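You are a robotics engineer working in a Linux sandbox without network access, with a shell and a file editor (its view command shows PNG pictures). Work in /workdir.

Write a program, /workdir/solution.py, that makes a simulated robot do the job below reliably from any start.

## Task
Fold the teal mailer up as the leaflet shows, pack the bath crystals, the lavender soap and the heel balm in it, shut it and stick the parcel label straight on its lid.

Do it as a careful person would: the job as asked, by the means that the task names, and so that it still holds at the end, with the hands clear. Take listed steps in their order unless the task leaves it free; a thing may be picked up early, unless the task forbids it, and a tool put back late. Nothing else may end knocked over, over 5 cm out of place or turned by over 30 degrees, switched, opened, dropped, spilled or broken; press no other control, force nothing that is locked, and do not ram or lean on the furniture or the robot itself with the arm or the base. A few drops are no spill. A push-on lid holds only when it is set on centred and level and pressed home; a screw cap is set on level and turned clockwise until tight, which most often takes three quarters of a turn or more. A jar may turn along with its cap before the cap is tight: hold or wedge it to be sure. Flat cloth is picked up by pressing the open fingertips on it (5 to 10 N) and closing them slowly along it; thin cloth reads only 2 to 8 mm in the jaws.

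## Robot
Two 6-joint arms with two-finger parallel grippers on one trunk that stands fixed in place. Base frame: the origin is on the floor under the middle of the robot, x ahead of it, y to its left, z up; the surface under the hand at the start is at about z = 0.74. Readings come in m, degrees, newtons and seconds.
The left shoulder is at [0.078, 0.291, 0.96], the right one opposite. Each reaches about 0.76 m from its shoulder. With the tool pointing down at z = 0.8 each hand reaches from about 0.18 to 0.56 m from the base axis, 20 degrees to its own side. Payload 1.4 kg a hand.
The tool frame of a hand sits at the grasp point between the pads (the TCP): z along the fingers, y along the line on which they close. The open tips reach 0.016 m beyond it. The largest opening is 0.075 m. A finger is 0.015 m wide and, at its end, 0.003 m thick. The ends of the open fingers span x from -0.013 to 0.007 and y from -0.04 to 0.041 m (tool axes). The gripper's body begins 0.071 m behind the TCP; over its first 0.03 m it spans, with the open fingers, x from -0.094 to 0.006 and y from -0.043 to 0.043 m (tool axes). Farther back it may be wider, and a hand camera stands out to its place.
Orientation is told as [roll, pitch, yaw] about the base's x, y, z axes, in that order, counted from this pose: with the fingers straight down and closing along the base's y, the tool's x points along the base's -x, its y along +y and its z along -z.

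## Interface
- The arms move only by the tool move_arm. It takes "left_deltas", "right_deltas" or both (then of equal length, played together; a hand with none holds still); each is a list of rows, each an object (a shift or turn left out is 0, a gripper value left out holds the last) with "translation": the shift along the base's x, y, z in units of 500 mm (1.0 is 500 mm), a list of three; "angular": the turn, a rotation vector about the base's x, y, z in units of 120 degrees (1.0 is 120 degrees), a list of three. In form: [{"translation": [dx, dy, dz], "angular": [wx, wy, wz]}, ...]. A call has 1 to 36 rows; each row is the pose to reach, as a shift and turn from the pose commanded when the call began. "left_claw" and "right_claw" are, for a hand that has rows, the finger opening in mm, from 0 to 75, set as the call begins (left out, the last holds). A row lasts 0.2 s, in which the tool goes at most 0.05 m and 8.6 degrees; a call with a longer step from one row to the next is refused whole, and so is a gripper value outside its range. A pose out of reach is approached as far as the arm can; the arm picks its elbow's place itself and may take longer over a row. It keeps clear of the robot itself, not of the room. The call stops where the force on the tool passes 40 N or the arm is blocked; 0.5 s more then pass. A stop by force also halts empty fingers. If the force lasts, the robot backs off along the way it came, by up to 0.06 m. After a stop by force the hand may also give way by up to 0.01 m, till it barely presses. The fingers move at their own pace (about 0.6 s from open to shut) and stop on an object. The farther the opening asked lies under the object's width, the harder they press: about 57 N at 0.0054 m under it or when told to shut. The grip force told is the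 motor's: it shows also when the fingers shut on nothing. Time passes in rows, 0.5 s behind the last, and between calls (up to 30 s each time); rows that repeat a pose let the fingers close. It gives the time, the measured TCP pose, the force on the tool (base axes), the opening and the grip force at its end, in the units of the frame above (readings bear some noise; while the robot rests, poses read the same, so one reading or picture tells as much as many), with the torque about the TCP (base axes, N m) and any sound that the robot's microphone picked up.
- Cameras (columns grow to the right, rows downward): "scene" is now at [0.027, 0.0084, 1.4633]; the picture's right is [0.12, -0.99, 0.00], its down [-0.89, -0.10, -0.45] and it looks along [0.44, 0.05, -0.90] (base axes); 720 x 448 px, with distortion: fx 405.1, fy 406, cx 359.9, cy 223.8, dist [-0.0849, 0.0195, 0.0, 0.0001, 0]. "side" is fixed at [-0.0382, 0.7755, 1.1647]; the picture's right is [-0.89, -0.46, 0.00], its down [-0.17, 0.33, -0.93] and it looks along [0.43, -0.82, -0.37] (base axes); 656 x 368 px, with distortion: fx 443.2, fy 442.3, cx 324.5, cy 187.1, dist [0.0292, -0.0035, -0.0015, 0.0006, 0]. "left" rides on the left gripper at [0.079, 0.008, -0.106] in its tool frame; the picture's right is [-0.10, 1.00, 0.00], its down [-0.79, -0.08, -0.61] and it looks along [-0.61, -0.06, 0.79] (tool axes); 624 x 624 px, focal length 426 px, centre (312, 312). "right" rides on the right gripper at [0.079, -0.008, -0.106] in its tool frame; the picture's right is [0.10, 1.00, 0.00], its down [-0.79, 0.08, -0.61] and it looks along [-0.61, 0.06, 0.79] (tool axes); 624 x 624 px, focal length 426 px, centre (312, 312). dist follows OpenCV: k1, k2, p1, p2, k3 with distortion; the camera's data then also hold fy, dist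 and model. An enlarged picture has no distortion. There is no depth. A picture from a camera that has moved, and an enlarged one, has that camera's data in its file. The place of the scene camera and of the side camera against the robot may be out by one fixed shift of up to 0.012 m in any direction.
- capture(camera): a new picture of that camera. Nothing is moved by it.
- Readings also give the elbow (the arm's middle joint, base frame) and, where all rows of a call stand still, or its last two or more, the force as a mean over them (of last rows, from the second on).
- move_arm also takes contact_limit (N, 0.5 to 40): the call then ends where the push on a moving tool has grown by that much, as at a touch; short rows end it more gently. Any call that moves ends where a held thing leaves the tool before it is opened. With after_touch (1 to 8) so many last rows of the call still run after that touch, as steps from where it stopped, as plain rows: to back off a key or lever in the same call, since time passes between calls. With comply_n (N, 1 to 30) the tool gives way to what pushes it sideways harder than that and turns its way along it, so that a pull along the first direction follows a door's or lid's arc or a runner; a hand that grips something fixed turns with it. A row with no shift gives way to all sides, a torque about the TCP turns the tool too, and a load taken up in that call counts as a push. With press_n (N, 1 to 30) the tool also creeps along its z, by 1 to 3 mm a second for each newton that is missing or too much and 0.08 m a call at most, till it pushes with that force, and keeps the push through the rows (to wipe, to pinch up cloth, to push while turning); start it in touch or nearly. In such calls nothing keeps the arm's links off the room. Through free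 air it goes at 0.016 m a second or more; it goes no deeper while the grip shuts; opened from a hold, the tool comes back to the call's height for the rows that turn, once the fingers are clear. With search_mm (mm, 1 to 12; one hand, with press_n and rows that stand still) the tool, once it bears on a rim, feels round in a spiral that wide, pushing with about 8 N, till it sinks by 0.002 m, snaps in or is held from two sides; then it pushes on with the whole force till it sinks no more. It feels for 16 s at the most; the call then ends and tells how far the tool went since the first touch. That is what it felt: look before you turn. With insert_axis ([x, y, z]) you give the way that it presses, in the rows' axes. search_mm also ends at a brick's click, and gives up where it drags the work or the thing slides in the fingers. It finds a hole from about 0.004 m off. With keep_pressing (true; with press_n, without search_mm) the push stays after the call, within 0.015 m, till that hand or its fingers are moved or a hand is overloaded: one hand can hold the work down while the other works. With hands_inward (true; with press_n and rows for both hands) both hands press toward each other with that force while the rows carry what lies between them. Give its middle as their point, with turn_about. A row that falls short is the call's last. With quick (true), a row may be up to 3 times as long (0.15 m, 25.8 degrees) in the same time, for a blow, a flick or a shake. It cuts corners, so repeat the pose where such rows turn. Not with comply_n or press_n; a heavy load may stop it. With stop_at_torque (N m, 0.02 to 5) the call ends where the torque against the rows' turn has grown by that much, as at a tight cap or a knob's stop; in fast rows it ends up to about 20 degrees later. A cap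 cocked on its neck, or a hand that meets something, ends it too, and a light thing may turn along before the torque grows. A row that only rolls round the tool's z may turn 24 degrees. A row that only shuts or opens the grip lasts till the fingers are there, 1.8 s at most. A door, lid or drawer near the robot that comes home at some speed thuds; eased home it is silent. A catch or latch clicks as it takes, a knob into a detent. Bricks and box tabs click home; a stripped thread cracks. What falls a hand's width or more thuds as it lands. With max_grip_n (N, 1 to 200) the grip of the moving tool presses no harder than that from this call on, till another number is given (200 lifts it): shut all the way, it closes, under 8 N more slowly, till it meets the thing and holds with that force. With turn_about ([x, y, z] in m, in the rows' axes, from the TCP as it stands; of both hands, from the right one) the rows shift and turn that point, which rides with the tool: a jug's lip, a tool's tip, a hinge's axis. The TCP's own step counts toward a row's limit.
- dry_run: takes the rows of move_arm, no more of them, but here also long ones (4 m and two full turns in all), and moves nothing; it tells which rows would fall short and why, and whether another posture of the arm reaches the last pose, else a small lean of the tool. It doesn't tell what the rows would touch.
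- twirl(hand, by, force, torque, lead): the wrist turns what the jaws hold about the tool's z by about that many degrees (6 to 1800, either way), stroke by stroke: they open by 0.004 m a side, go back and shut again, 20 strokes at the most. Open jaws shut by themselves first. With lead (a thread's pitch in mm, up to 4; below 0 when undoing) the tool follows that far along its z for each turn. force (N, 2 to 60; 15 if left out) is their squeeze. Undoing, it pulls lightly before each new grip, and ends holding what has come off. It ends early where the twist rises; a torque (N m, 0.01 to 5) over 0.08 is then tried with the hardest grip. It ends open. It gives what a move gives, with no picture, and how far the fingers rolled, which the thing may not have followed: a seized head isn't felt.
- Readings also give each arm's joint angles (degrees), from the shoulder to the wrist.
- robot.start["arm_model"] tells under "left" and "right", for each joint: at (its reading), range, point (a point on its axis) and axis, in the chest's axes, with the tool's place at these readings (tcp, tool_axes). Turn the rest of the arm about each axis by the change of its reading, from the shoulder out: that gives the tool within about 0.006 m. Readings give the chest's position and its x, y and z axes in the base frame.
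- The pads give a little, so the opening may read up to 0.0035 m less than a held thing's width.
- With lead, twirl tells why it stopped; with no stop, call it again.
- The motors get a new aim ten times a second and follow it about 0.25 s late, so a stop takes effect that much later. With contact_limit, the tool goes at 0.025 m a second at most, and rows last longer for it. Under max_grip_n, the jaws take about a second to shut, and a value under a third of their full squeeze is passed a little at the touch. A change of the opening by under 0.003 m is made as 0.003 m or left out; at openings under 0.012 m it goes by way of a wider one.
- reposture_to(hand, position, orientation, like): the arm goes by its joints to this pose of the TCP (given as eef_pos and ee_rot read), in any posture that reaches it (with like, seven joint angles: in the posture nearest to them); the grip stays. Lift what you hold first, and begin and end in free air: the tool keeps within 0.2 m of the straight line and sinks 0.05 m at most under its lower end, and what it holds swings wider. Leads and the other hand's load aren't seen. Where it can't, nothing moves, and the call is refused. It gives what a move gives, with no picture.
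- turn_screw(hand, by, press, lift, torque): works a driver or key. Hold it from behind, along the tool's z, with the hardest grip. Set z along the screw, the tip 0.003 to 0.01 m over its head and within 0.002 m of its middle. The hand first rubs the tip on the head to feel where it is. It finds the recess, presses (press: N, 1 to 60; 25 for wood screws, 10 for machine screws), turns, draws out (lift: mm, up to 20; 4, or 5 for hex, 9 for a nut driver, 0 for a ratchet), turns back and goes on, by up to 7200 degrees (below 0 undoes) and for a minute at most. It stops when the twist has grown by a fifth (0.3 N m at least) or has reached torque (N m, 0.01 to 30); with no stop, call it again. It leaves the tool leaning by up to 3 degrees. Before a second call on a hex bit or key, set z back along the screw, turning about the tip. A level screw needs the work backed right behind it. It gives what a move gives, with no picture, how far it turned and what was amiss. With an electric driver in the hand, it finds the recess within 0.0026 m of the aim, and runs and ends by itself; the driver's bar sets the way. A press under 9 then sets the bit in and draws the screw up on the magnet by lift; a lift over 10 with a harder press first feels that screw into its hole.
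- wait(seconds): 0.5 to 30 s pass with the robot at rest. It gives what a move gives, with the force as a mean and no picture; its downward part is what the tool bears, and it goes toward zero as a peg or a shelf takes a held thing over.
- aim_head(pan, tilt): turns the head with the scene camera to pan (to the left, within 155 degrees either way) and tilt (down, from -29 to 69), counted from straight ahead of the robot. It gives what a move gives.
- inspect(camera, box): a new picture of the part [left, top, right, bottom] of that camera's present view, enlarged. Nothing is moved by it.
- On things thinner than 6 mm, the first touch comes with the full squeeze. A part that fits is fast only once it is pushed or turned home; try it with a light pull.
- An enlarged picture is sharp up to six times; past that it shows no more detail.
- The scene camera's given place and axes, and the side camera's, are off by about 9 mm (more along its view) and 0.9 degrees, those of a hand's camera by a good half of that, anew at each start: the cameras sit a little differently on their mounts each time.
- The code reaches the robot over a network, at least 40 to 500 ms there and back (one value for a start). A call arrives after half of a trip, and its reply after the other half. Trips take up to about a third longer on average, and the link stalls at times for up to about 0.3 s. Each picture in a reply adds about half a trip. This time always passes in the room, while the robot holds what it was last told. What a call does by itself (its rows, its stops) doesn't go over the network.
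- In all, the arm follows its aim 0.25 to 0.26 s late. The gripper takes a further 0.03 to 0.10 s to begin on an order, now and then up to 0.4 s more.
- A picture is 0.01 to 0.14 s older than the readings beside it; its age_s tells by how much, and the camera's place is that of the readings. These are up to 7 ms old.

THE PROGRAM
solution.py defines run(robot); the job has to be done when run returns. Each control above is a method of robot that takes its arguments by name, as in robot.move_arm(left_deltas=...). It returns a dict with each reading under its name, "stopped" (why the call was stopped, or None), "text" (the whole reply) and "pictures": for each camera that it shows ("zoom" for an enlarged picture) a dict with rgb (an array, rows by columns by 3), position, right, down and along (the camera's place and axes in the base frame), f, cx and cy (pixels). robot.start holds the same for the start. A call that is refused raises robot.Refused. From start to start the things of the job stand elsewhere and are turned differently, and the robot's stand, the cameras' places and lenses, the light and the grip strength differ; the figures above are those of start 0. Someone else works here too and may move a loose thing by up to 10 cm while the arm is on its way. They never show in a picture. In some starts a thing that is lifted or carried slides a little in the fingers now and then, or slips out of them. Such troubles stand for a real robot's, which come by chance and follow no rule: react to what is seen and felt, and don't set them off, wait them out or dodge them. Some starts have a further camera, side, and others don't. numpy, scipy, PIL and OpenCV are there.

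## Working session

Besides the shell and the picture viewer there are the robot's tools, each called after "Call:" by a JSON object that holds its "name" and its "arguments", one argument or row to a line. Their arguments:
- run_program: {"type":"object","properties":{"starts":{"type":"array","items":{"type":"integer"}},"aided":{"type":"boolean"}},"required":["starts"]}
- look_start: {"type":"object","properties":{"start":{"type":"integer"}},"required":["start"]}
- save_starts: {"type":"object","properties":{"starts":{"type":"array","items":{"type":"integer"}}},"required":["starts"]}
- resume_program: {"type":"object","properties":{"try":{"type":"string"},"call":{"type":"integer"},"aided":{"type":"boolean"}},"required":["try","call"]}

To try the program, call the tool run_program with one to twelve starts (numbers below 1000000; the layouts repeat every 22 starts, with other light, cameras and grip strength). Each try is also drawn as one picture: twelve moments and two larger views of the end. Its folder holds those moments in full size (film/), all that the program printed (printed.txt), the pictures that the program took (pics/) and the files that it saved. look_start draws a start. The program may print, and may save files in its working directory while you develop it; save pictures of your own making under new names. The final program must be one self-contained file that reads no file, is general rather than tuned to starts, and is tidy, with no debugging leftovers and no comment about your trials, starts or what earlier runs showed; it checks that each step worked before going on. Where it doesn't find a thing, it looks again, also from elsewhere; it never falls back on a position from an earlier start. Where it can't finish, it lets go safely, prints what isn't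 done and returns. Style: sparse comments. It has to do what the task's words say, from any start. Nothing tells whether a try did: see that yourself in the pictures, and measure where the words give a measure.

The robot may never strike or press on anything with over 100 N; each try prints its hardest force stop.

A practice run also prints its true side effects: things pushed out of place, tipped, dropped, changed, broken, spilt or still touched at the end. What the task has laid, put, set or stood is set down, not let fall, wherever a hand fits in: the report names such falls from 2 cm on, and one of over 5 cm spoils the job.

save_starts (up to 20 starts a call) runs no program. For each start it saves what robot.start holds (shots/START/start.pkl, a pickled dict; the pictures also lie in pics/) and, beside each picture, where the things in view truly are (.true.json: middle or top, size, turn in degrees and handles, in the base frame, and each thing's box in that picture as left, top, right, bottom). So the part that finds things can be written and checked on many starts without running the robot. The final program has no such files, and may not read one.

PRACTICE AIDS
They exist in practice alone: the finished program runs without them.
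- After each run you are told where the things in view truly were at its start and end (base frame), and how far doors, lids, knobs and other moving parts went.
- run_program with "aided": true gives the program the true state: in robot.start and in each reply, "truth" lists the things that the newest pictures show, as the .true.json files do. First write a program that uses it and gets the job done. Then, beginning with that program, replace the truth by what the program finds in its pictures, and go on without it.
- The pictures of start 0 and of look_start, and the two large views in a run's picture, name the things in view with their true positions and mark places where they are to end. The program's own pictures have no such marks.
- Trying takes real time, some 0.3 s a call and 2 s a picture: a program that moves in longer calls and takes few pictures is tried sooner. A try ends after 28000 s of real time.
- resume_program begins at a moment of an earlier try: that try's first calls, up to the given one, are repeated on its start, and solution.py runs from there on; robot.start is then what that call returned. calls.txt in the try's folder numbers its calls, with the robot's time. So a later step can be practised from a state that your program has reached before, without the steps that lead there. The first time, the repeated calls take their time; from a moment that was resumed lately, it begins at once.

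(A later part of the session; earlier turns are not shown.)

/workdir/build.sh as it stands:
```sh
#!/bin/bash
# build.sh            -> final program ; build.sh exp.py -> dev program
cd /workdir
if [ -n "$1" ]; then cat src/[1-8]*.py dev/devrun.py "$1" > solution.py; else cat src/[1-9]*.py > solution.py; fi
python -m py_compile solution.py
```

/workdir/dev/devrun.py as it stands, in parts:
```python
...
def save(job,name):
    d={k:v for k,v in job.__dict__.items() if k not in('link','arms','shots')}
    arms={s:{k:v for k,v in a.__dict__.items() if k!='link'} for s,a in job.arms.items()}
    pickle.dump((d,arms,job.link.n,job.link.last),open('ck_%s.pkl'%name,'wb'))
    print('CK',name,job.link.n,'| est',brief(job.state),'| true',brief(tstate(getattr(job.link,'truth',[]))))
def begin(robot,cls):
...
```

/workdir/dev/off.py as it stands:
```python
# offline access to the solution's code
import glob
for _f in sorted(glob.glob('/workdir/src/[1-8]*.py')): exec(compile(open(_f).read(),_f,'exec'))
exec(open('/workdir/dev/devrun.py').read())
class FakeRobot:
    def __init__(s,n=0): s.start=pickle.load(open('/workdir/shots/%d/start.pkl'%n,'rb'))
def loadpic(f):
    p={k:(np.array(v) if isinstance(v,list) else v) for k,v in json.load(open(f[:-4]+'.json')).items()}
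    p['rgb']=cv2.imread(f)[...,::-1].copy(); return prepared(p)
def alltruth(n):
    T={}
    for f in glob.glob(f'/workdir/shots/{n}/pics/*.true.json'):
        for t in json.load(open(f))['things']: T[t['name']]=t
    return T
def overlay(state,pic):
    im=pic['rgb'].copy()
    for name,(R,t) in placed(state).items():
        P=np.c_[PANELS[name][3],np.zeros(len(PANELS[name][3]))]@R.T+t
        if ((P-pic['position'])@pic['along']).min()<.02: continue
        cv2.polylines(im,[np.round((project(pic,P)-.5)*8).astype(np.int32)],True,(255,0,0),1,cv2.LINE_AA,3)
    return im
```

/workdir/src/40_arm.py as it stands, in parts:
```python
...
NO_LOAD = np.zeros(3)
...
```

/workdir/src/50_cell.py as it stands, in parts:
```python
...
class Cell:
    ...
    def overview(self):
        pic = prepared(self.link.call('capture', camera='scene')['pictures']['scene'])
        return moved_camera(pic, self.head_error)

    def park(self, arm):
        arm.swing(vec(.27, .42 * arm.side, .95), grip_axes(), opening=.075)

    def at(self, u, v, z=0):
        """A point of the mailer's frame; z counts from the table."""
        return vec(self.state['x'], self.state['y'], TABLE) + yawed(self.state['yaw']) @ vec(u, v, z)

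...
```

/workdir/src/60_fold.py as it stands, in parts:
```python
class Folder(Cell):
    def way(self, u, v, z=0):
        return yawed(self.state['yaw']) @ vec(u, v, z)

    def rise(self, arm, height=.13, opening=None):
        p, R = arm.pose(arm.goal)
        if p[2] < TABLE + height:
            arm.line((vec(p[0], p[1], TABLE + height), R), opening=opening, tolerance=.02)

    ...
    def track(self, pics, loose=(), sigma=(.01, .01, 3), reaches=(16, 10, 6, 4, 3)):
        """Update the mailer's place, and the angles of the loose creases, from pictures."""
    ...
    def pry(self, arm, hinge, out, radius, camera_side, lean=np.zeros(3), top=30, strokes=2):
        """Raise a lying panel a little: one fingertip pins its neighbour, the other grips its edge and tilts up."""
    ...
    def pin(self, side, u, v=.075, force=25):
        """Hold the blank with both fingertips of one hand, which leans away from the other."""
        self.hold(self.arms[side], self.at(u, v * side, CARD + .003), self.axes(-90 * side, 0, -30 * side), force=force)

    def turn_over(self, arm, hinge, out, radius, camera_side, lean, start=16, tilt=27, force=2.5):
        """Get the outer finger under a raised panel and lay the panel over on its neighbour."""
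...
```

```bash
cd /workdir; cat src/40_arm.py src/50_cell.py
```

```text
TIP = 0.016
JOINTS = [0, 1, 3, 4, 5, 6]
FRICTION_LAG = radians([.2, .7, .5, .35, .36, .4])
STIFFNESS = vec(70, 70, 70, 11, 12, 9)
NO_LOAD = np.zeros(3)


class Link:
    """The robot and its newest readings."""

    def __init__(self, robot):
        self.robot, self.last = robot, robot.start

    def call(self, name, **args):
        reply = getattr(self.robot, name)(**args)
        if 'left_joint angles' in reply:
            self.last = reply
        return reply

    def play(self, plans, **options):
        """Run equally long plans of (joints, load) together; tells why they were stopped, if they were."""
        for k in range(0, len(next(iter(plans.values()))), 36):
            rows = {arm.name + '_deltas': arm.rows(plan[k:k + 36]) for arm, plan in plans.items()}
            reply = self.call('move_arm', **rows, **options)
            if reply['stopped'] or 'out of reach' in reply['text']:
                for arm in plans:
                    arm.resync()
                return reply['stopped'] or 'out of reach'
        return None


class Arm:
    """One arm. Poses are those of the true fingertips; the readings differ by joint offsets."""

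    def __init__(self, link, name):
        self.link, self.name, self.side = link, name, 1 if name == 'left' else -1
        model, chest = link.last['arm_model'][name], np.array(link.last['chest position'])
        self.home = radians(model['at'])[JOINTS]
        self.range = radians(model['range'])[JOINTS]
        self.points = np.array(model['point'])[JOINTS] + chest
        self.axes = np.array([unit(model['axis'][k]) for k in JOINTS])
        self.tool = Rotation.from_matrix(np.array(model['tool_axes']).T).as_matrix()
        self.tip = np.array(model['tcp']) + chest + self.tool[:, 2] * TIP
        self.offset, self.mount = np.zeros(6), np.zeros(6)
        self.resync()

    def resync(self):
        self.goal, self.aim, self.drag, self.load = self.read(), self.read(), np.zeros(6), NO_LOAD

    def read(self):
        return radians(self.link.last[self.name + '_joint angles'])[JOINTS]

    def force(self):
        return np.array(self.link.last[self.name + '_ft_force'])

    def width(self):
        return self.link.last[self.name + '_gripper_width']

    def chain(self, q):
        R, t, points, axes = np.eye(3), np.zeros(3), [], []
        for point, axis, angle in zip(self.points, self.axes, q - self.home):
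            points.append(R @ point + t)
            axes.append(R @ axis)
            step = turn(axis * angle)
            R, t = R @ step, t + R @ (point - step @ point)
        tip = R @ self.tip + t
        return tip, R @ self.tool, np.vstack([np.cross(axes, tip - points).T, np.transpose(axes)])

    def pose(self, q=None):
        return self.chain((self.read() if q is None else q) + self.offset)[:2]

    def solve(self, p, R, q):
        weight, margin = vec(1, 1, 1, .2, .2, .2), radians(3)
        for _ in range(60):
            at, axes, J = self.chain(q + self.offset)
            miss = np.r_[p - at, rotvec(R @ axes.T)] * weight
            if norm(miss) < 1e-4:
                return q
            J = J * weight[:, None]
            step = J.T @ np.linalg.solve(J @ J.T + 2e-5 * np.eye(6), miss)
            q = np.clip(q + step * min(1, .4 / abs(step).max()), self.range[:, 0] + margin, self.range[:, 1] - margin)
        raise OutOfReach(f'the {self.name} hand cannot reach {np.round(p, 3)}')

    def posture(self, p, R):
        for roll in (0, 1.5, -1.5):
            try:
                return self.solve(p, R, np.r_[self.home[:5], roll])
            except OutOfReach as error:
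                failure = error
        raise failure

    def plan(self, path, step, q=None):
        """Joints and loads along straight lines through (point, axes) or (point, axes, force to push with)."""
        q = self.goal if q is None else q
        (p0, R0), load0, plan = self.pose(q), self.load, []
        for p, R, load in ((*stop, NO_LOAD)[:3] for stop in path):
            w = rotvec(R @ R0.T)
            count = int(max(norm(p - p0) / step, degrees(norm(w)) / min(5.5, step * 600), norm(load - load0) / 1.5)) + 1
            for k in np.arange(1, count + 1) / count:
                q = self.solve(p0 + (p - p0) * k, turn(w * k) @ R0, q)
                plan.append((q, load0 + (load - load0) * k))
            p0, R0, load0 = p, R, load
        return plan

    def rows(self, plan):
        """Rows that lead the soft joints by their friction and by what they yield under the load."""
        p0, R0, _ = self.chain(self.aim)
        rows = []
        for q, load in plan:
            self.drag = np.clip(self.drag + (q - self.goal) / radians(.1), -1, 1)
            self.goal, self.load = q, load
            self.aim = q + self.drag * FRICTION_LAG + load @ self.chain(q)[2][:3] / STIFFNESS
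            self.aim = np.clip(self.aim, self.range[:, 0] + .01, self.range[:, 1] - .01)
            p, R, _ = self.chain(self.aim)
            shift = p - p0 - (R[:, 2] - R0[:, 2]) * TIP
            rows.append({'translation': list(shift / .5), 'angular': list(degrees(rotvec(R @ R0.T)) / 120)})
        return rows

    def play(self, plan, opening=None, **options):
        if opening is not None:
            options[self.name + '_claw'] = float(np.clip(opening * 1000, 0, 75))
        return self.link.play({self: plan}, **options)

    def stay(self, rows=1, **options):
        return self.play([(self.goal, self.load)] * rows, **options)

    def settle(self, before, tolerance):
        """In free air: learn from the readings where the command lies, and make good the rest."""
        goal = self.goal
        for attempt in range(4):
            now = self.read()
            moved = (now - before) * self.drag > radians(.15)
            self.aim = np.where(moved, self.aim + .4 * (now + self.drag * FRICTION_LAG - self.aim), self.aim)
            self.aim = np.clip(self.aim, now - 1.6 * FRICTION_LAG, now + 1.6 * FRICTION_LAG)
            (p, R), (want, axes) = self.pose(), self.pose(goal)
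            if attempt == 3 or norm(p - want) + .03 * norm(rotvec(R @ axes.T)) < tolerance:
                break
            before, self.goal = now, now
            self.play([(goal, NO_LOAD)])

    def free(self, plan, opening=None, tolerance=.004):
        before = self.read()
        stop = self.play(plan, opening)
        if stop:
            raise Trouble(f'the {self.name} arm was stopped: {stop}')
        self.settle(before, tolerance)

    def line(self, *path, step=.025, opening=None, tolerance=.004):
        self.free(self.plan(path, step), opening, tolerance)

    def push(self, *path, step=.008, **options):
        """A move that is meant to meet something."""
        return self.play(self.plan(path, step), **options)

    def touch(self, p, R, limit=3):
        return self.push((p, R), step=.004, contact_limit=limit) is not None

    def swing(self, p, R, opening=None, tolerance=.02):
        """Go to a pose by the joints, keeping the fingertips as high as at the lower end."""
        start, end = self.goal, self.posture(p, R)
        floor = min(self.pose(start)[0][2], p[2]) - .005
        poses = [self.pose(start + (end - start) * k) for k in np.linspace(0, 1, 41)]
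        size = max(max(norm(b[0] - a[0]) / .033, degrees(norm(rotvec(b[1] @ a[1].T))) / 6) for a, b in zip(poses, poses[1:]))
        plan = []
        for k in np.linspace(0, 1, int(40 * size) + 2)[1:]:
            q = start + (end - start) * k
            at, axes = self.pose(q)
            plan.append((q if at[2] >= floor else self.solve(vec(at[0], at[1], floor), axes, q), NO_LOAD))
        self.free(plan, opening, tolerance)

    def shoot(self):
        """A picture with the camera's given pose in the tool's frame, and the readings."""
        pic, q = prepared(self.link.call('capture', camera=self.name)['pictures'][self.name]), self.read()
        (p, R, _), (eye, axes) = self.chain(q), camera_pose(pic)
        return with_pose(pic, R.T @ (eye - p), R.T @ axes), q

    def eye(self, pic, q, offset, mount):
        (p, R, _), (eye, axes) = self.chain(q + offset), camera_pose(pic)
        return p + R @ (eye + mount[:3]), R @ turn(mount[3:]) @ axes

    def look(self):
        pic, q = self.shoot()
        return with_pose(pic, *self.eye(pic, q, self.offset, self.mount))


SURVEY = [(-.07, .06, .18, 0, 0, 0), (-.03, .10, .12, -70, 0, 0), (-.07, .02, .12, 45, 0, 0), (-.06, .06, .11, 0, 25, 0),
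          (.0, .08, .11, 0, -15, 0), (-.04, .0, .11, -20, 0, -35), (.06, .12, .11, -120, 0, 0), (-.02, .12, .11, -70, 30, 0)]


class Cell:
    """Both arms, the head camera and what is known of the mailer."""

    def __init__(self, robot):
        self.link = Link(robot)
        self.arms = {1: Arm(self.link, 'left'), -1: Arm(self.link, 'right')}
        self.head_error = np.zeros(6)
        self.state = None

    def overview(self):
        pic = prepared(self.link.call('capture', camera='scene')['pictures']['scene'])
        return moved_camera(pic, self.head_error)

    def park(self, arm):
        arm.swing(vec(.27, .42 * arm.side, .95), grip_axes(), opening=.075)

    def at(self, u, v, z=0):
        """A point of the mailer's frame; z counts from the table."""
        return vec(self.state['x'], self.state['y'], TABLE) + yawed(self.state['yaw']) @ vec(u, v, z)

    def axes(self, yaw=0, forward=0, left=0):
        return yawed(self.state['yaw']) @ grip_axes(yaw, forward, left)

    def find_blank(self):
        for arm in self.arms.values():
            self.park(arm)
        for pan, tilt in ((0, 60), (10, 55), (-10, 65)):
            self.link.call('aim_head', pan=pan, tilt=tilt)
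            self.link.call('wait', seconds=.5)
            pic = self.overview()
            area, self.state = match_flat(pic, range(-180, 180, 4))
            if area > .05:
                return pic
        raise Trouble('the flat mailer was not found')

    def calibrate(self):
        """The flat blank is the target that shows the arms' joint offsets and the cameras' errors."""
        pic = self.find_blank()
        shots = [(None, pic, None, eye_over_blank(pic, self.state, (10, 6, 4, 3, 3)))]
        for side, arm in self.arms.items():
            count = 0
            for x, y, z, yaw, forward, left in SURVEY:
                try:
                    arm.swing(vec(min(self.state['x'], .42) + x, self.state['y'] + y * side, TABLE + z),
                              grip_axes(yaw * side, forward, left * side))
                except OutOfReach:
                    continue
                self.link.call('wait', seconds=.5)
                raw, q = arm.shoot()
                pic, guess = with_pose(raw, *arm.eye(raw, q, arm.offset, arm.mount)), self.state
                if count == 0:
                    guess = match_flat(pic, guess['yaw'] + np.arange(-16, 17, 2))[1] or guess
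                found = eye_over_blank(pic, guess, (40, 28, 20, 14, 10, 6, 4, 3))
                self.note('survey', arm.name, found[3])
                if found[3] > .35:
                    shots.append((arm, raw, q, found))
                    count += 1
                    self.adjust(shots, 2)
            self.park(arm)
            if count < 4:
                raise Trouble(f'the {arm.name} camera did not see enough of the mailer')
        self.shots = shots
        self.adjust(shots, 8)

    def adjust(self, shots, rounds):
        sigma = np.r_[1, 1, 60, ([.04] * 6 + [.004] * 3 + [.008] * 3) * 2, [.012] * 3 + [.015] * 3]
        slots = {self.arms[1]: 3, self.arms[-1]: 15}

        def misses(z):
            x = z * sigma
            origin, frame, parts = vec(x[0], x[1], TABLE), yawed(x[2]), [z[3:]]
            for arm, pic, q, (p, R, weight, _) in shots:
                if arm:
                    eye, axes = arm.eye(pic, q, *x[slots[arm]:slots[arm] + 12].reshape(2, 6))
                else:
                    eye, axes = camera_pose(moved_camera(pic, x[27:]))
                parts.append(weight @ np.r_[frame.T @ (eye - origin) - p, rotvec(frame.T @ axes @ R.T)])
            return np.concatenate(parts)

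        start = [self.state[key] for key in ('x', 'y', 'yaw')] + [v for arm in slots for v in (*arm.offset, *arm.mount)]
        x = optimize.least_squares(misses, np.r_[start, self.head_error] / sigma, max_nfev=rounds + 1).x * sigma
        self.note('adjust', np.sqrt(np.mean(misses(x / sigma) ** 2)))
        self.state, self.head_error = dict(zip(('x', 'y', 'yaw'), x)), x[27:]
        for arm, k in slots.items():
            arm.offset, arm.mount = x[k:k + 12].reshape(2, 6)

    def note(self, *words):
        pass
```

```bash
cd /workdir; cat src/60_fold.py dev/devrun.py dev/kin.py dev/clear.py
```

```text
class Folder(Cell):
    def way(self, u, v, z=0):
        return yawed(self.state['yaw']) @ vec(u, v, z)

    def rise(self, arm, height=.13, opening=None):
        p, R = arm.pose(arm.goal)
        if p[2] < TABLE + height:
            arm.line((vec(p[0], p[1], TABLE + height), R), opening=opening, tolerance=.02)

    def hover(self, arm, p, R, opening=None, height=.13):
        """Come down on a pose from above."""
        self.rise(arm, height)
        arm.swing(vec(p[0], p[1], max(p[2], TABLE + height)), R, opening)
        arm.line((p, R))

    def land(self, arm, p, R, opening):
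        self.hover(arm, p + UP * .015, R, opening)
        if not arm.touch(p - UP * .012, R):
            raise Trouble('the card was not felt under the fingers')

    def hold(self, arm, p, R, opening=.075, force=14):
        """Pin the card to the table until this hand is moved again."""
        self.land(arm, p, R, opening)
        arm.push((*arm.pose(), -UP * force * .8))
        arm.stay(4, press_n=force, keep_pressing=True, insert_axis=[0, 0, -1])

    def slide(self, x, y, yaw):
        """Drag the flat blank to a place, with the fingertips of each hand on a side wall."""
        for side, arm in self.arms.items():
            self.land(arm, self.at(-.03, .135 * side, CARD), self.axes(0, 12), .05)
        origin, spin = self.at(0, 0), yaw - self.state['yaw']
        shift = vec(x, y, TABLE) - origin
        count = int((norm(shift) + .14 * abs(radians(spin))) / .005) + 1
        plans = {}
        for arm in self.arms.values():
            p, R = arm.pose()
            path = [(origin + shift * k + yawed(spin * k) @ (p - origin), yawed(spin * k) @ R) for k in np.linspace(0, 1, count + 1)]
            q, plan = arm.goal, [(arm.goal, -UP * f) for f in (1.5, 3, 4.5, 6)]
            for k, ((p0, _), (p1, R1)) in enumerate(zip(path, path[1:])):
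                q = arm.solve(p1, R1, q)
                plan.append((q, -UP * 6 + unit(p1 - p0) * min(k + 1, 2)))
            plans[arm] = plan + [(q, plan[-1][1] * f) for f in (1, 1, .6, .3, 0)]
        self.link.play(plans)
        self.state.update(x=x, y=y, yaw=yaw)
        for arm in self.arms.values():
            self.rise(arm)

    def track(self, pics, loose=(), sigma=(.01, .01, 3), reaches=(16, 10, 6, 4, 3)):
        """Update the mailer's place, and the angles of the loose creases, from pictures."""
        keys = ['x', 'y', 'yaw', *loose]
        start = [self.state.get(key, 0) for key in keys]
        x, cov, share = fit_outline(lambda x: [({**self.state, **dict(zip(keys, x))}, pic) for pic in pics],
                                    start, [*sigma] + [15] * len(loose), reaches)
        self.state.update(zip(keys, x))
        self.note('track', self.state, share)
        return share

    def pry(self, arm, hinge, out, radius, camera_side, lean=np.zeros(3), top=30, strokes=2):
        """Raise a lying panel a little: one fingertip pins its neighbour, the other grips its edge and tilts up."""
        pivot = hinge - out * (.075 - radius) / 2 + UP * CARD

        def hand(tilt, opening=.075, force=0, lift=0, shift=0):
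            R = tool_axes(out * sin(radians(tilt)) - UP * cos(radians(tilt)) + lean, camera_side)
            return pivot + UP * lift + out * shift + R[:, 1] * np.sign(R[:, 1] @ out) * opening / 2, R, -UP * force

        self.hover(arm, *hand(-2, lift=.012)[:2], .075)
        slip = (.075 - radius) / 2
        for _ in range(strokes + 3):
            arm.push(hand(-2), hand(-1, force=20))
            arm.push(*[hand(tilt, radius + .004, 20) for tilt in (-1, -1, -1, -1, 0, 1, 2, 3, 4, 12)], hand(top, radius, 20, shift=slip),
                     step=.004, opening=radius - .02, max_grip_n=17)
            strokes -= arm.width() > radius - .012
            arm.push(hand(top, .075, 12, shift=slip), hand(top - 5, shift=slip), hand(-2, lift=.03), opening=.075, step=.012)
            if strokes == 0:
                break

    def pin(self, side, u, v=.075, force=25):
        """Hold the blank with both fingertips of one hand, which leans away from the other."""
        self.hold(self.arms[side], self.at(u, v * side, CARD + .003), self.axes(-90 * side, 0, -30 * side), force=force)

    def turn_over(self, arm, hinge, out, radius, camera_side, lean, start=16, tilt=27, force=2.5):
        """Get the outer finger under a raised panel and lay the panel over on its neighbour."""
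        opening = .04
        R = tool_axes(-out * sin(radians(tilt)) - UP * cos(radians(tilt)) + lean, camera_side)
        outer = R[:, 1] * np.sign(R[:, 1] @ out) * opening / 2
        along = -out * sin(radians(tilt)) - UP * cos(radians(tilt))

        def finger(r, angle, past=0, onward=0, inward=0):
            radial = out * cos(radians(angle)) + UP * sin(radians(angle))
            tangent = UP * cos(radians(angle)) - out * sin(radians(angle))
            return hinge + radial * r + along * past - outer, R, tangent * onward - radial * inward

        self.hover(arm, *finger(radius + .012, 5)[:2], opening)
        past = (radius * sin(radians(start)) - .004) / cos(radians(tilt))
        r = radius - .02
        arm.push(finger(radius - .002, start, past), step=.006)
        for a in (25, 35, 45):
            arm.push(finger(radius - .003, a, past, force, force * .6), step=.004)
        for a in (63, 80, 100, 120, 140, 160):
            arm.push(finger(r, a, 0, force))
        arm.push(finger(r, 170, 0, 6))
        for a in (160,140,120,100,80,100,120,140,160): arm.push(finger(r,a))
        arm.push(*[finger(r, a) for a in range(160, 60, -20)], finger(radius + .02, 50), step=.015)

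import os, pickle, sys, time, json, traceback
np.set_printoptions(precision=4, suppress=True, linewidth=200)
SHORT={'front wall':'front','back wall':'back','outer wall':'outer','wall top':'top','inner wall':'inner','lid wing':'wing'}
def tname(n):
    n=n[12:]; tag=''
    if n.startswith('left '): n,tag=n[5:],'L'
    if n.startswith('right '): n,tag=n[6:],'R'
    return SHORT.get(n,'tuck' if 'tuck' in n or 'flap' in n else n)+tag
def tstate(truth):
    s={}
    for t in truth:
        if t['name']=='teal mailer': s.update(x=t['centre'][0],y=t['centre'][1],yaw=wrapped(t['yaw']+90),tilt=t['tilt'],z=t['centre'][2]-.741)
        if 'now' in t: s[tname(t['name'])]=t['now']
    return s
def brief(s):
    o='(%.0f,%.0f,%.1f'%(s['x']*1e3,s['y']*1e3,s['yaw']) if 'x' in s else '('
    if s.get('tilt'): o+=' tilt%d'%s['tilt']
    return o+') '+' '.join('%s=%.0f'%(k.replace('front ear','fe').replace('back ear','be'),v) for k,v in sorted(s.items()) if k not in('x','y','z','yaw','tilt') and abs(v)>1.5)
_call=Link.call
def _logged(self,name,**args):
    r=_call(self,name,**args); self.n=getattr(self,'n',0)+1
    if 'truth' in r: self.truth=r['truth']
    job=self.job
    if name=='move_arm' and job.verbose:
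        for a in job.arms.values():
            if a.name+'_deltas' in args:
                F=yawed(job.state['yaw']) if job.state else np.eye(3); o=job.at(0,0) if job.state else 0
                L=lambda p:'%.0f,%.0f,%.0f'%tuple(F.T@(p-o)*1e3)
                extra=[l for l in r['text'].split('\n') if not l.startswith(('left_','right_','time_s','chest','head','left joints','right joints','stopped'))]
                print(self.n,a.name[0],L(a.pose(a.goal)[0]),'at',L(a.pose()[0]),'F%.0f,%.0f,%.0f'%tuple(F.T@a.force()),'w%.1f'%(a.width()*1e3),(r['stopped'] or '')[:30],brief(tstate(getattr(self,'truth',[]))),*extra)
    return r
Link.call=_logged
def _note(self,*w):
    print(' '.join(('%.3f'%x if isinstance(x,float) else brief(x) if isinstance(x,dict) else str(x)) for x in w))
Cell.note=_note
def save(job,name):
    d={k:v for k,v in job.__dict__.items() if k not in('link','arms','shots')}
    arms={s:{k:v for k,v in a.__dict__.items() if k!='link'} for s,a in job.arms.items()}
    pickle.dump((d,arms,job.link.n,job.link.last),open('ck_%s.pkl'%name,'wb'))
    print('CK',name,job.link.n,'| est',brief(job.state),'| true',brief(tstate(getattr(job.link,'truth',[]))))
def begin(robot,cls):
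    if 'arm_model' in robot.start and robot.start['time_s']<.5:
        job=cls(robot); job.link.n=0
    else:
        d,arms,n,last=pickle.load(open('/workdir/runs/'+RESUME,'rb'))
        job=cls.__new__(cls); job.__dict__.update(d); job.link=Link(robot); job.link.n=n; job.arms={}
        if 'left_joint angles' not in robot.start: job.link.last=last
        for s,v in arms.items():
            a=job.arms[s]=Arm.__new__(Arm); a.__dict__.update(v); a.link=job.link
    job.link.job=job; job.verbose=False; job.link.truth=robot.start.get('truth',[])
    return job
def zoom(job,cam='side',P=(0,0,.03),half=110):
    n=int(os.getcwd().split('start')[1].split('_')[0])
    pic=pickle.load(open('/workdir/shots/%d/start.pkl'%(n%22),'rb'))['pictures'][cam] if cam!='scene' else job.scene_pose
    u=project(pic,job.at(*P)); H,W=pic['rgb'].shape[:2]
    job.link.call('inspect',camera=cam,box=[max(0,int(u[0]-half)),max(0,int(u[1]-half*.6)),min(W,int(u[0]+half)),min(H,int(u[1]+half*.6))])
# offline kinematic replay: reach, arm-arm gap, table clearance
exec(open('/workdir/dev/off.py').read()); exec(open('/workdir/dev/clear.py').read())
LOG={'gap':1,'body':1,'rows':0,'calls':0}
def hand_points(W):
    P=[(x,y,-L) for x in(-.094,-.044,.006) for y in(-.043,.043) for L in(.079,.11)]
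    P+=[(x,y,-L) for x in(.06,.095) for y in(-.025,.025) for L in(.111,.141)]
    P+=[(-.095,s*(W/2+t),-.062) for s in(-1,1) for t in(0,.015)]
    return np.array(P)
def _play(self,plans,**o):
    n=len(next(iter(plans.values()))); stop=None; job=self.job
    for a in job.arms.values():
        if a.name+'_claw' in o: a.W=o[a.name+'_claw']/1e3
    if 'contact_limit' in o: n=max(1,n-3); stop='touch'
    LOG['calls']+=(n+35)//36
    for k in range(n):
        for a,plan in plans.items():
            a.goal,a.load=plan[k]; a.aim=a.goal
            p,R=a.pose(); LOG['body']=min(LOG['body'],((hand_points(a.W)@R.T+p)[:,2]-TABLE).min())
            if job.watch: job.watch(a,p,R)
        L,R=job.arms[1],job.arms[-1]; LOG['rows']+=1
        LOG['gap']=min(LOG['gap'],gap(L,L.goal,R,R.goal,WL=L.W,WR=R.W))
    return stop
Link.play=_play
Arm.read=lambda s:s.goal if hasattr(s,'goal') else radians(s.link.last[s.name+'_joint angles'])[JOINTS]
Arm.width=lambda s:s.W+.02
Arm.settle=lambda s,*a:None
Link.call=lambda s,name,**k:s.last
def fake(cls,x=.39,y=0,yaw=0):
    job=cls(FakeRobot()); job.link.job=job; job.state=dict(x=x,y=y,yaw=yaw); job.watch=None
    for a in job.arms.values(): a.W=.075
    for a in job.arms.values(): job.park(a)
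    return job
def step(name,f):
    LOG.update(gap=1,body=1,rows=0,calls=0)
    try: f(); e=''
    except Trouble as err: e='!! '+str(err)
    print('%-12s gap %4.0f body %4.0f rows %d calls %d %s'%(name,LOG['gap']*1e3,LOG['body']*1e3,LOG['rows'],LOG['calls'],e))
# sphere model of an arm, for offline design
def spheres(arm,q,W=.075):
    R,t,P,Rs=np.eye(3),np.zeros(3),[],[]
    for point,axis,angle in zip(arm.points,arm.axes,q-arm.home):
        P.append(R@point+t); step=turn(axis*angle); R,t=R@step,t+R@(point-step@point); Rs.append(R)
    tip,A=R@arm.tip+t,R@arm.tool
    S=[(P[2]+(P[3]-P[2])*k,0) for k in (.2,.4,.6,.8)]+[(P[3],1)]
    a5=Rs[3]@arm.axes[4]; c=P[5]-A[:,2]*.036; a5=a5*np.sign(a5@(P[4]-c))
    S+=[(c+a5*.06,2),(c+a5*.035-(c-P[3])*.5,3),(c,4),(P[5]+A[:,2]*.02,4)]
    T=lambda x,y,L:tip+A@vec(x,y,-L)
    S+=[(T(x,y,.085),5) for x in(-.075,-.044,-.012) for y in(-.027,.027)]
    S+=[(T(.078,0,.126),6),(T(.035,0,.125),7)]
    S+=[(T(x,y*W/2,L),8) for y in(-1,1) for x,L in((0,.005),(-.008,.025),(-.035,.04),(-.005,.05),(-.065,.06))]
    return np.array([s[0] for s in S]),np.array([s[1] for s in S])
RAD=vec(.0445,.0538,.04,.0321,.0381,.0126,.0206,.0127,.0062)
def gap(aL,qL,aR,qR,rad=None,WL=.075,WR=.075):
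    rad=RAD if rad is None else rad
    (a,i),(b,j)=spheres(aL,qL,WL),spheres(aR,qR,WR)
    return (norm(a[:,None]-b[None],axis=2)-rad[i][:,None]-rad[j][None]).min()
```

```bash
cd /workdir; cat dev/e.py dev/off.py dev/mont.py; ls runs | tail -50; ls start0 start0/pics pics | head -80
```

```text
def run(robot):
    job=begin(robot,Folder); L,R=job.arms[1],job.arms[-1]
    job.state=dict(x=.4,y=0,yaw=0)
    L.swing(vec(.33,.33,.90),grip_axes(-30,10)); R.swing(vec(.36,-.25,.93),grip_axes(30,10))
    rng=np.random.default_rng(0); data=[]
    def row(a,p,A):
        p0,R0,_=a.chain(a.aim); return {'translation':list((p-p0-(A[:,2]-R0[:,2])*TIP)/.5),'angular':list(degrees(rotvec(A@R0.T))/120)}
    for ax in ((0,0,0),(0,20,10),(0,40,0),(90,0,0),(90,0,30),(90,20,20),(45,15,15),(0,10,35),(-30,10,0),(60,-10,20)):
      R.swing(vec(.38,-.1,.85),grip_axes(*ax)); n=0
      while n<25:
        try:
            A=grip_axes(-rng.choice([0,0,90,90,45,-30]),rng.uniform(-15,40),-rng.uniform(-15,35))
            p=vec(rng.uniform(.28,.46),0,rng.uniform(.83,.93))
            L.posture(p+vec(0,.24,0),A); L.posture(p+vec(0,-.04,0),A)
        except OutOfReach: continue
        ys=[.24,*np.arange(.2,-.041,-.008)]
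        try: r=robot.dry_run(left_deltas=[row(L,p+vec(0,y,0),A) for y in ys])
        except robot.Refused as e: print('refused',e); continue
        n+=1; data.append((R.read(),p,A,ys,r['text']))
    pickle.dump(data,open('guard.pkl','wb'))
# offline access to the solution's code
import glob
for _f in sorted(glob.glob('/workdir/src/[1-8]*.py')): exec(compile(open(_f).read(),_f,'exec'))
exec(open('/workdir/dev/devrun.py').read())
class FakeRobot:
    def __init__(s,n=0): s.start=pickle.load(open('/workdir/shots/%d/start.pkl'%n,'rb'))
def loadpic(f):
    p={k:(np.array(v) if isinstance(v,list) else v) for k,v in json.load(open(f[:-4]+'.json')).items()}
    p['rgb']=cv2.imread(f)[...,::-1].copy(); return prepared(p)
def alltruth(n):
    T={}
    for f in glob.glob(f'/workdir/shots/{n}/pics/*.true.json'):
        for t in json.load(open(f))['things']: T[t['name']]=t
    return T
def overlay(state,pic):
    im=pic['rgb'].copy()
    for name,(R,t) in placed(state).items():
        P=np.c_[PANELS[name][3],np.zeros(len(PANELS[name][3]))]@R.T+t
        if ((P-pic['position'])@pic['along']).min()<.02: continue
        cv2.polylines(im,[np.round((project(pic,P)-.5)*8).astype(np.int32)],True,(255,0,0),1,cv2.LINE_AA,3)
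    return im
import sys,cv2,numpy as np,glob,os
# usage: mont.py cols width files...
cols=int(sys.argv[1]);W=int(sys.argv[2]);fs=sys.argv[3:]
I=[]
for f in fs:
    im=cv2.imread(f); s=W/im.shape[1]; im=cv2.resize(im,None,fx=s,fy=s,interpolation=cv2.INTER_AREA if s<1 else cv2.INTER_CUBIC)
    im=im[:,:W]; im=np.pad(im,((0,0),(0,W-im.shape[1]),(0,0)))
    cv2.putText(im,os.path.basename(f)[:-4],(3,14),0,.45,(0,0,255),1); I.append(im)
rows=[]
for i in range(0,len(I),cols):
    r=I[i:i+cols];H=max(a.shape[0] for a in r)
    r=[np.pad(a,((0,H-a.shape[0]),(0,0),(0,0))) for a in r]+[np.zeros((H,W,3),np.uint8)]*(cols-len(r))
    rows.append(np.hstack(r))
cv2.imwrite('/workdir/pics/m.png',np.vstack(rows))
002_start11
003_start11
004_start11
005_start11
006_start11
007_start0
008_start0
009_start0
010_start0
011_start0
012_start0
013_start0
014_start0
015_start0
015_start19
016_start0
017_start0
017_start19
018_start0
019_start0
020_start0
021_start0
022_start0
023_start0
024_start0
025_start0
026_start0
027_start0
028_start0
029_start0
030_start0
031_start0
032_start0
033_start0
034_start0
035_start0
036_start0
037_start0
038_start0
039_start0
pics:
a.png
b.png
m.png
m0.png
m1.png

start0:
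pics

start0/pics:
000_left.json
000_left.png
000_right.json
000_right.png
000_scene.json
000_scene.png
000_side.json
000_side.png
```

View /workdir/start0/pics/000_scene.png

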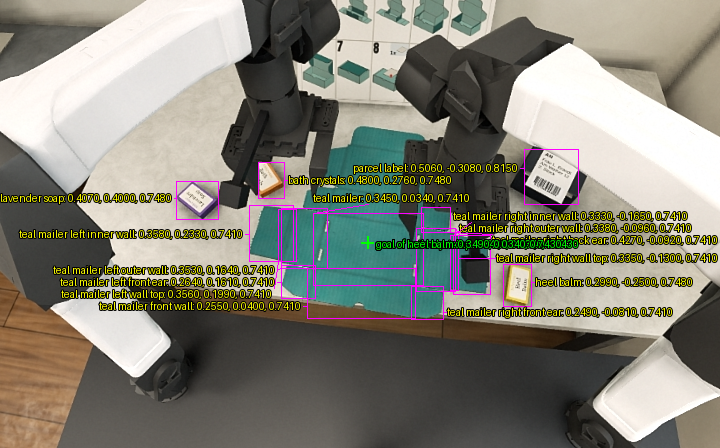

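View /workdir/start0/pics/000_side.png

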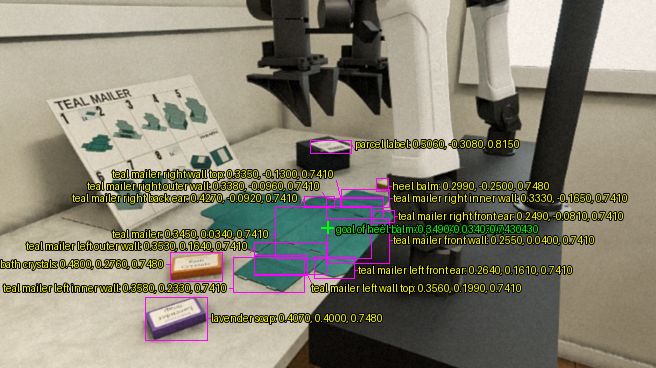

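```bash
cd /workdir; cat > dev/e.py <<'EOF'
RESUME='026_start0/ck_slid.pkl'
def run(robot):
    job=begin(robot,Folder); L,R=job.arms[1],job.arms[-1]
    for a in (L,R): a.load=NO_LOAD
    job.state.update(x=.384,y=.029,yaw=4)
    for a in (L,R): job.rise(a); job.park(a)
    job.track([job.overview()])
    job.verbose=True
    F=lambda:(job.at(-.059,.06),job.way(-1,0),.063,job.way(0,1))
    job.pry(L,*F())
    job.verbose=False
    job.rise(L); job.park(L)
    job.track([job.overview()],['front'])
    save(job,'pried')
    job.verbose=True
    job.pin(-1,.052)
    job.turn_over(L,*F(),job.way(0,-.3))
    job.verbose=False
    job.rise(L); job.park(L)
    job.state['front']=85
    job.track([job.overview()],['front'])
    save(job,'front')
EOF
./build.sh dev/e.py
```

```text
(no output)
```

Call:
{"name": "resume_program", "arguments": {
  "try": "026_start0",
  "call": 81,
  "aided": true
}}

```text
start 0: the program ran to its end; ended at 284 s after 48 calls; force stops 0; side effects: gift box is still touched; gift box back is still touched; picture: runs/040_start0/film.png
truly, at the start (base frame, m): teal mailer middle [0.345, 0.034, 0.741], turned -94.0 degrees; bath crystals middle [0.48, 0.276, 0.748], turned -140.0 degrees; teal mailer inside top [0.349, 0.034, 0.743], turned -94.0 degrees; lavender soap middle [0.407, 0.4, 0.748], turned 60.0 degrees; heel balm middle [0.299, -0.25, 0.748], turned -10.0 degrees; parcel label middle [0.506, -0.308, 0.815], turned -117.0 degrees; teal mailer right front ear middle [0.249, -0.081, 0.741], turned to -0.0 degrees (shut 90.0, open 0.0); teal mailer right outer wall middle [0.338, -0.096, 0.741], turned to -0.0 degrees (shut 90.0, open 0.0); teal mailer right wall top middle [0.335, -0.13, 0.741],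 turned to 0.0 degrees (shut 90.0, open 0.0); teal mailer front wall middle [0.255, 0.04, 0.741], turned to 0.0 degrees (shut 90.0, open 0.0); teal mailer left front ear middle [0.264, 0.161, 0.741], turned to -0.0 degrees (shut 90.0, open 0.0); teal mailer left outer wall middle [0.353, 0.164, 0.741], turned to -0.0 degrees (shut 90.0, open 0.0); teal mailer right inner wall middle [0.333, -0.165, 0.741], turned to 0.0 degrees (shut 90.0, open 0.0); teal mailer left wall top middle [0.356, 0.199, 0.741], turned to 0.0 degrees (shut 90.0, open 0.0); teal mailer left inner wall middle [0.358, 0.233, 0.741], turned to 0.0 degrees (shut 90.0, open 0.0); teal mailer right back ear middle [0.427, -0.092, 0.741], turned to 0.0 degrees (shut 90.0, open 0.0)
truly, at the end (base frame, m): teal mailer middle [0.393, 0.034, 0.742], turned -89.0 degrees; bath crystals middle [0.486, 0.279, 0.748], turned -141.0 degrees; teal mailer inside top [0.397, 0.034, 0.743], turned -89.0 degrees; lavender soap middle [0.407, 0.4, 0.748], turned 60.0 degrees; heel balm middle [0.299, -0.25, 0.748], turned -10.0 degrees; parcel label middle [0.506, -0.308, 0.815], turned -117.0 degrees; teal mailer right back ear middle [0.483, -0.086, 0.742], turned to 1.3 degrees (shut 90.0, open 0.0); teal mailer right outer wall middle [0.394, -0.096, 0.742], turned to 0.6 degrees (shut 90.0, open 0.0); teal mailer back wall middle [0.484, 0.035, 0.741], turned to -0.0 degrees (shut 90.0, open 0.0); teal mailer right wall top middle [0.395, -0.131, 0.742], turned to 0.0 degrees (shut 90.0, open 0.0); teal mailer right inner wall middle [0.395, -0.165, 0.743], turned to 0.0 degrees (shut 90.0, open 0.0); teal mailer right lid wing middle [0.574, -0.074, 0.742], turned to 1.4 degrees (shut 90.0, open 0.0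); teal mailer right front ear middle [0.311, -0.088, 0.759], turned to 0.1 degrees (shut 90.0, open 0.0); teal mailer lid middle [0.572, 0.036, 0.742], turned to 0.0 degrees (shut 90.0, open 0.0); teal mailer front wall middle [0.309, 0.033, 0.76], turned to 36.5 degrees (shut 90.0, open 0.0); teal mailer left back ear middle [0.481, 0.156, 0.742], turned to 0.0 degrees (shut 90.0, open 0.0)
truly, parts that move: teal mailer right front ear turns from 90 (shut) to 0 (open) degrees: -0 at the start, -0 to 0.1 on the way, 0.1 at the end; teal mailer right outer wall turns from 90 (shut) to 0 (open) degrees: -0 at the start, -0 to 2.1 on the way, 0.6 at the end; teal mailer right wall top turns from 90 (shut) to 0 (open) degrees: 0 at the start, 0 to 0 on the way, 0 at the end; teal mailer front wall turns from 90 (shut) to 0 (open) degrees: 0 at the start, 0 to 67.4 on the way, 36.5 at the end; teal mailer left front ear turns from 90 (shut) to 0 (open) degrees: -0 at the start, -0 to -0 on the way, 0 at the end; teal mailer left outer wall turns from 90 (shut) to 0 (open) degrees: -0 at the start, -0.2 to 0.2 on the way, 0 at the end; teal mailer right inner wall turns from 90 (shut) to 0 (open) degrees: 0 at the start, 0 to 0 on the way, 0 at the end; teal mailer left wall top turns from 90 (shut) to 0 (open) degrees: 0 at the start, 0 to 0.1 on the way, 0.1 at the end
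(383,29,4.0) front=6
91 l -86,60,19 at -85,62,15 F-2,-1,17 w60.5  (385,29,4.0) front=36
92 l -90,60,31 at -88,62,32 F2,-2,-1 w75.0  (386,29,4.0) front=11
93 l -90,60,2 at -92,64,-1 F-3,-1,21 w74.8  (386,29,4.0) front=11
94 l -86,60,19 at -84,64,14 F-3,1,19 w58.1  (386,29,4.0) front=43
95 l -90,60,31 at -89,62,32 F1,-0,-0 w75.0  (386,29,4.0) front=16
track (384,30,4.3) front=16 0.979
CK pried 98 | est (384,30,4.3) front=16 | true (386,29,4.0) 
99 r 52,-75,130 at 51,-77,128 F-4,-1,-0 w75.0  (386,29,4.0) front=16
100 r 52,-75,21 at 52,-75,20 F1,1,1 w75.0  (386,29,4.0) front=16
101 r 52,-75,-6 at 53,-75,6 F-1,-0,1 w75.0 stopped in row 6 (right hand): (386,29,4.0) front=16
102 r 53,-75,6 at 48,-79,0 F1,-1,22 w74.8  (386,29,4.0) front=16
103 r 53,-75,6 at 49,-77,1 F-1,-2,24 w74.8  (386,29,4.0) front=16
104 l -116,60,130 at -112,61,130 F0,-2,1 w39.2  (386,29,4.0) front=16
105 l -116,60,16 at -116,62,14 F0,-1,1 w39.2  (386,29,4.0) front=16
106 l -93,60,13 at -114,63,10 F-15,6,25 w39.6  (386,29,4.0) front=16
107 l -89,60,21 at -90,62,20 F-3,1,-1 w39.6  (386,29,4.0) front=23
108 l -84,60,30 at -86,62,27 F-4,2,-1 w39.6  (387,30,3.0) front=30
109 l -77,60,38 at -81,63,33 F-4,2,-2 w39.6  (387,30,3.0) front=37
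110 l -61,60,47 at -72,67,38 F-4,0,-1 w39.6  (390,32,2.0) front=44
111 l -49,60,51 at -62,66,42 F-6,1,0 w39.6  (390,32,2.0) front=54
112 l -34,60,51 at -48,67,41 F-6,0,0 w39.6  (390,32,2.0) front=65
113 l -20,60,46 at -41,69,32 F-6,1,1 w39.6  (391,33,1.0) front=67
114 l -8,60,37 at -36,71,18 F-5,-1,1 w39.6  (392,33,1.0) front=66
115 l -1,60,24 at -31,72,8 F-9,2,10 w39.6  (392,33,1.0) front=66
116 l 1,60,17 at -32,72,7 F-13,4,23 w39.6  (392,33,1.0) front=66
117 l -1,60,24 at -31,72,9 F-5,-0,4 w39.6  (392,33,1.0) front=67
118 l -8,60,37 at -32,71,17 F-1,-1,-4 w39.6  (392,33,1.0 tilt2) beR=2 front=66 outerR=2 wingR=2
119 l -20,60,46 at -38,72,29 F-0,0,-3 w39.6  (392,34,1.0 tilt2) beR=2 front=65 outerR=2 wingR=2
120 l -34,60,51 at -47,71,38 F-1,0,-2 w39.4  (392,34,1.0) front=63
121 l -49,60,51 at -57,70,42 F0,-0,-2 w39.4  (392,34,1.0) front=57
122 l -34,60,51 at -49,69,40 F-4,2,0 w39.4  (392,34,1.0) front=62
123 l -20,60,46 at -42,68,31 F-4,1,1 w39.6  (392,34,1.0) front=65
124 l -8,60,37 at -36,69,20 F-6,1,0 w39.6  (392,34,1.0) front=66
125 l -1,60,24 at -31,69,9 F-8,3,6 w39.6  (393,34,1.0) front=66
126 l -95,60,73 at -92,60,72 F0,-1,-2 w39.2  (393,34,1.0) front=36
track (391,35,1.1) front=85 0.635
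CK front 129 | est (391,35,1.1) front=85 | true (393,34,1.0) front=36
```

```bash
cd /workdir; ls runs/040_start0 runs/040_start0/*/ | head -60; cat runs/040_start0/printed.txt | head -20
```

```text
runs/040_start0:
calls.txt
ck_front.pkl
ck_pried.pkl
film
film.png
pics
printed.txt
solution.py

runs/040_start0/film/:
00_172s.png
01_173s.png
02_175s.png
03_185s.png
04_195s.png
05_210s.png
06_230s.png
07_242s.png
08_256s.png
09_269s.png
10_284s.png
11_284s.png

runs/040_start0/pics/:
110_scene.json
110_scene.png
113_scene.json
113_scene.png
131_scene.json
131_scene.png
165_scene.json
165_scene.png
track (382,30,4.5)  0.976
85 l -90,60,130 at -91,59,130 F-2,2,-1 w75.0  (384,29,4.0) 
86 l -90,60,13 at -92,60,13 F-0,0,1 w75.0  (384,29,4.0) 
87 l -90,60,2 at -94,61,-0 F-4,-1,21 w74.8  (384,29,4.0) 
88 l -86,60,19 at -77,60,10 F-1,-1,17 w42.9  (383,29,4.0) front=6
89 l -90,60,31 at -89,62,31 F1,-1,-0 w75.0  (383,29,4.0) front=6
90 l -90,60,2 at -91,62,-1 F-3,-0,20 w74.8  (383,29,4.0) front=6
91 l -86,60,19 at -85,62,15 F-2,-1,17 w60.5  (385,29,4.0) front=36
92 l -90,60,31 at -88,62,32 F2,-2,-1 w75.0  (386,29,4.0) front=11
93 l -90,60,2 at -92,64,-1 F-3,-1,21 w74.8  (386,29,4.0) front=11
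94 l -86,60,19 at -84,64,14 F-3,1,19 w58.1  (386,29,4.0) front=43
95 l -90,60,31 at -89,62,32 F1,-0,-0 w75.0  (386,29,4.0) front=16
track (384,30,4.3) front=16 0.979
CK pried 98 | est (384,30,4.3) front=16 | true (386,29,4.0) 
99 r 52,-75,130 at 51,-77,128 F-4,-1,-0 w75.0  (386,29,4.0) front=16
100 r 52,-75,21 at 52,-75,20 F1,1,1 w75.0  (386,29,4.0) front=16
101 r 52,-75,-6 at 53,-75,6 F-1,-0,1 w75.0 stopped in row 6 (right hand): (386,29,4.0) front=16
102 r 53,-75,6 at 48,-79,0 F1,-1,22 w74.8  (386,29,4.0) front=16
103 r 53,-75,6 at 49,-77,1 F-1,-2,24 w74.8  (386,29,4.0) front=16
104 l -116,60,130 at -112,61,130 F0,-2,1 w39.2  (386,29,4.0) front=16
```

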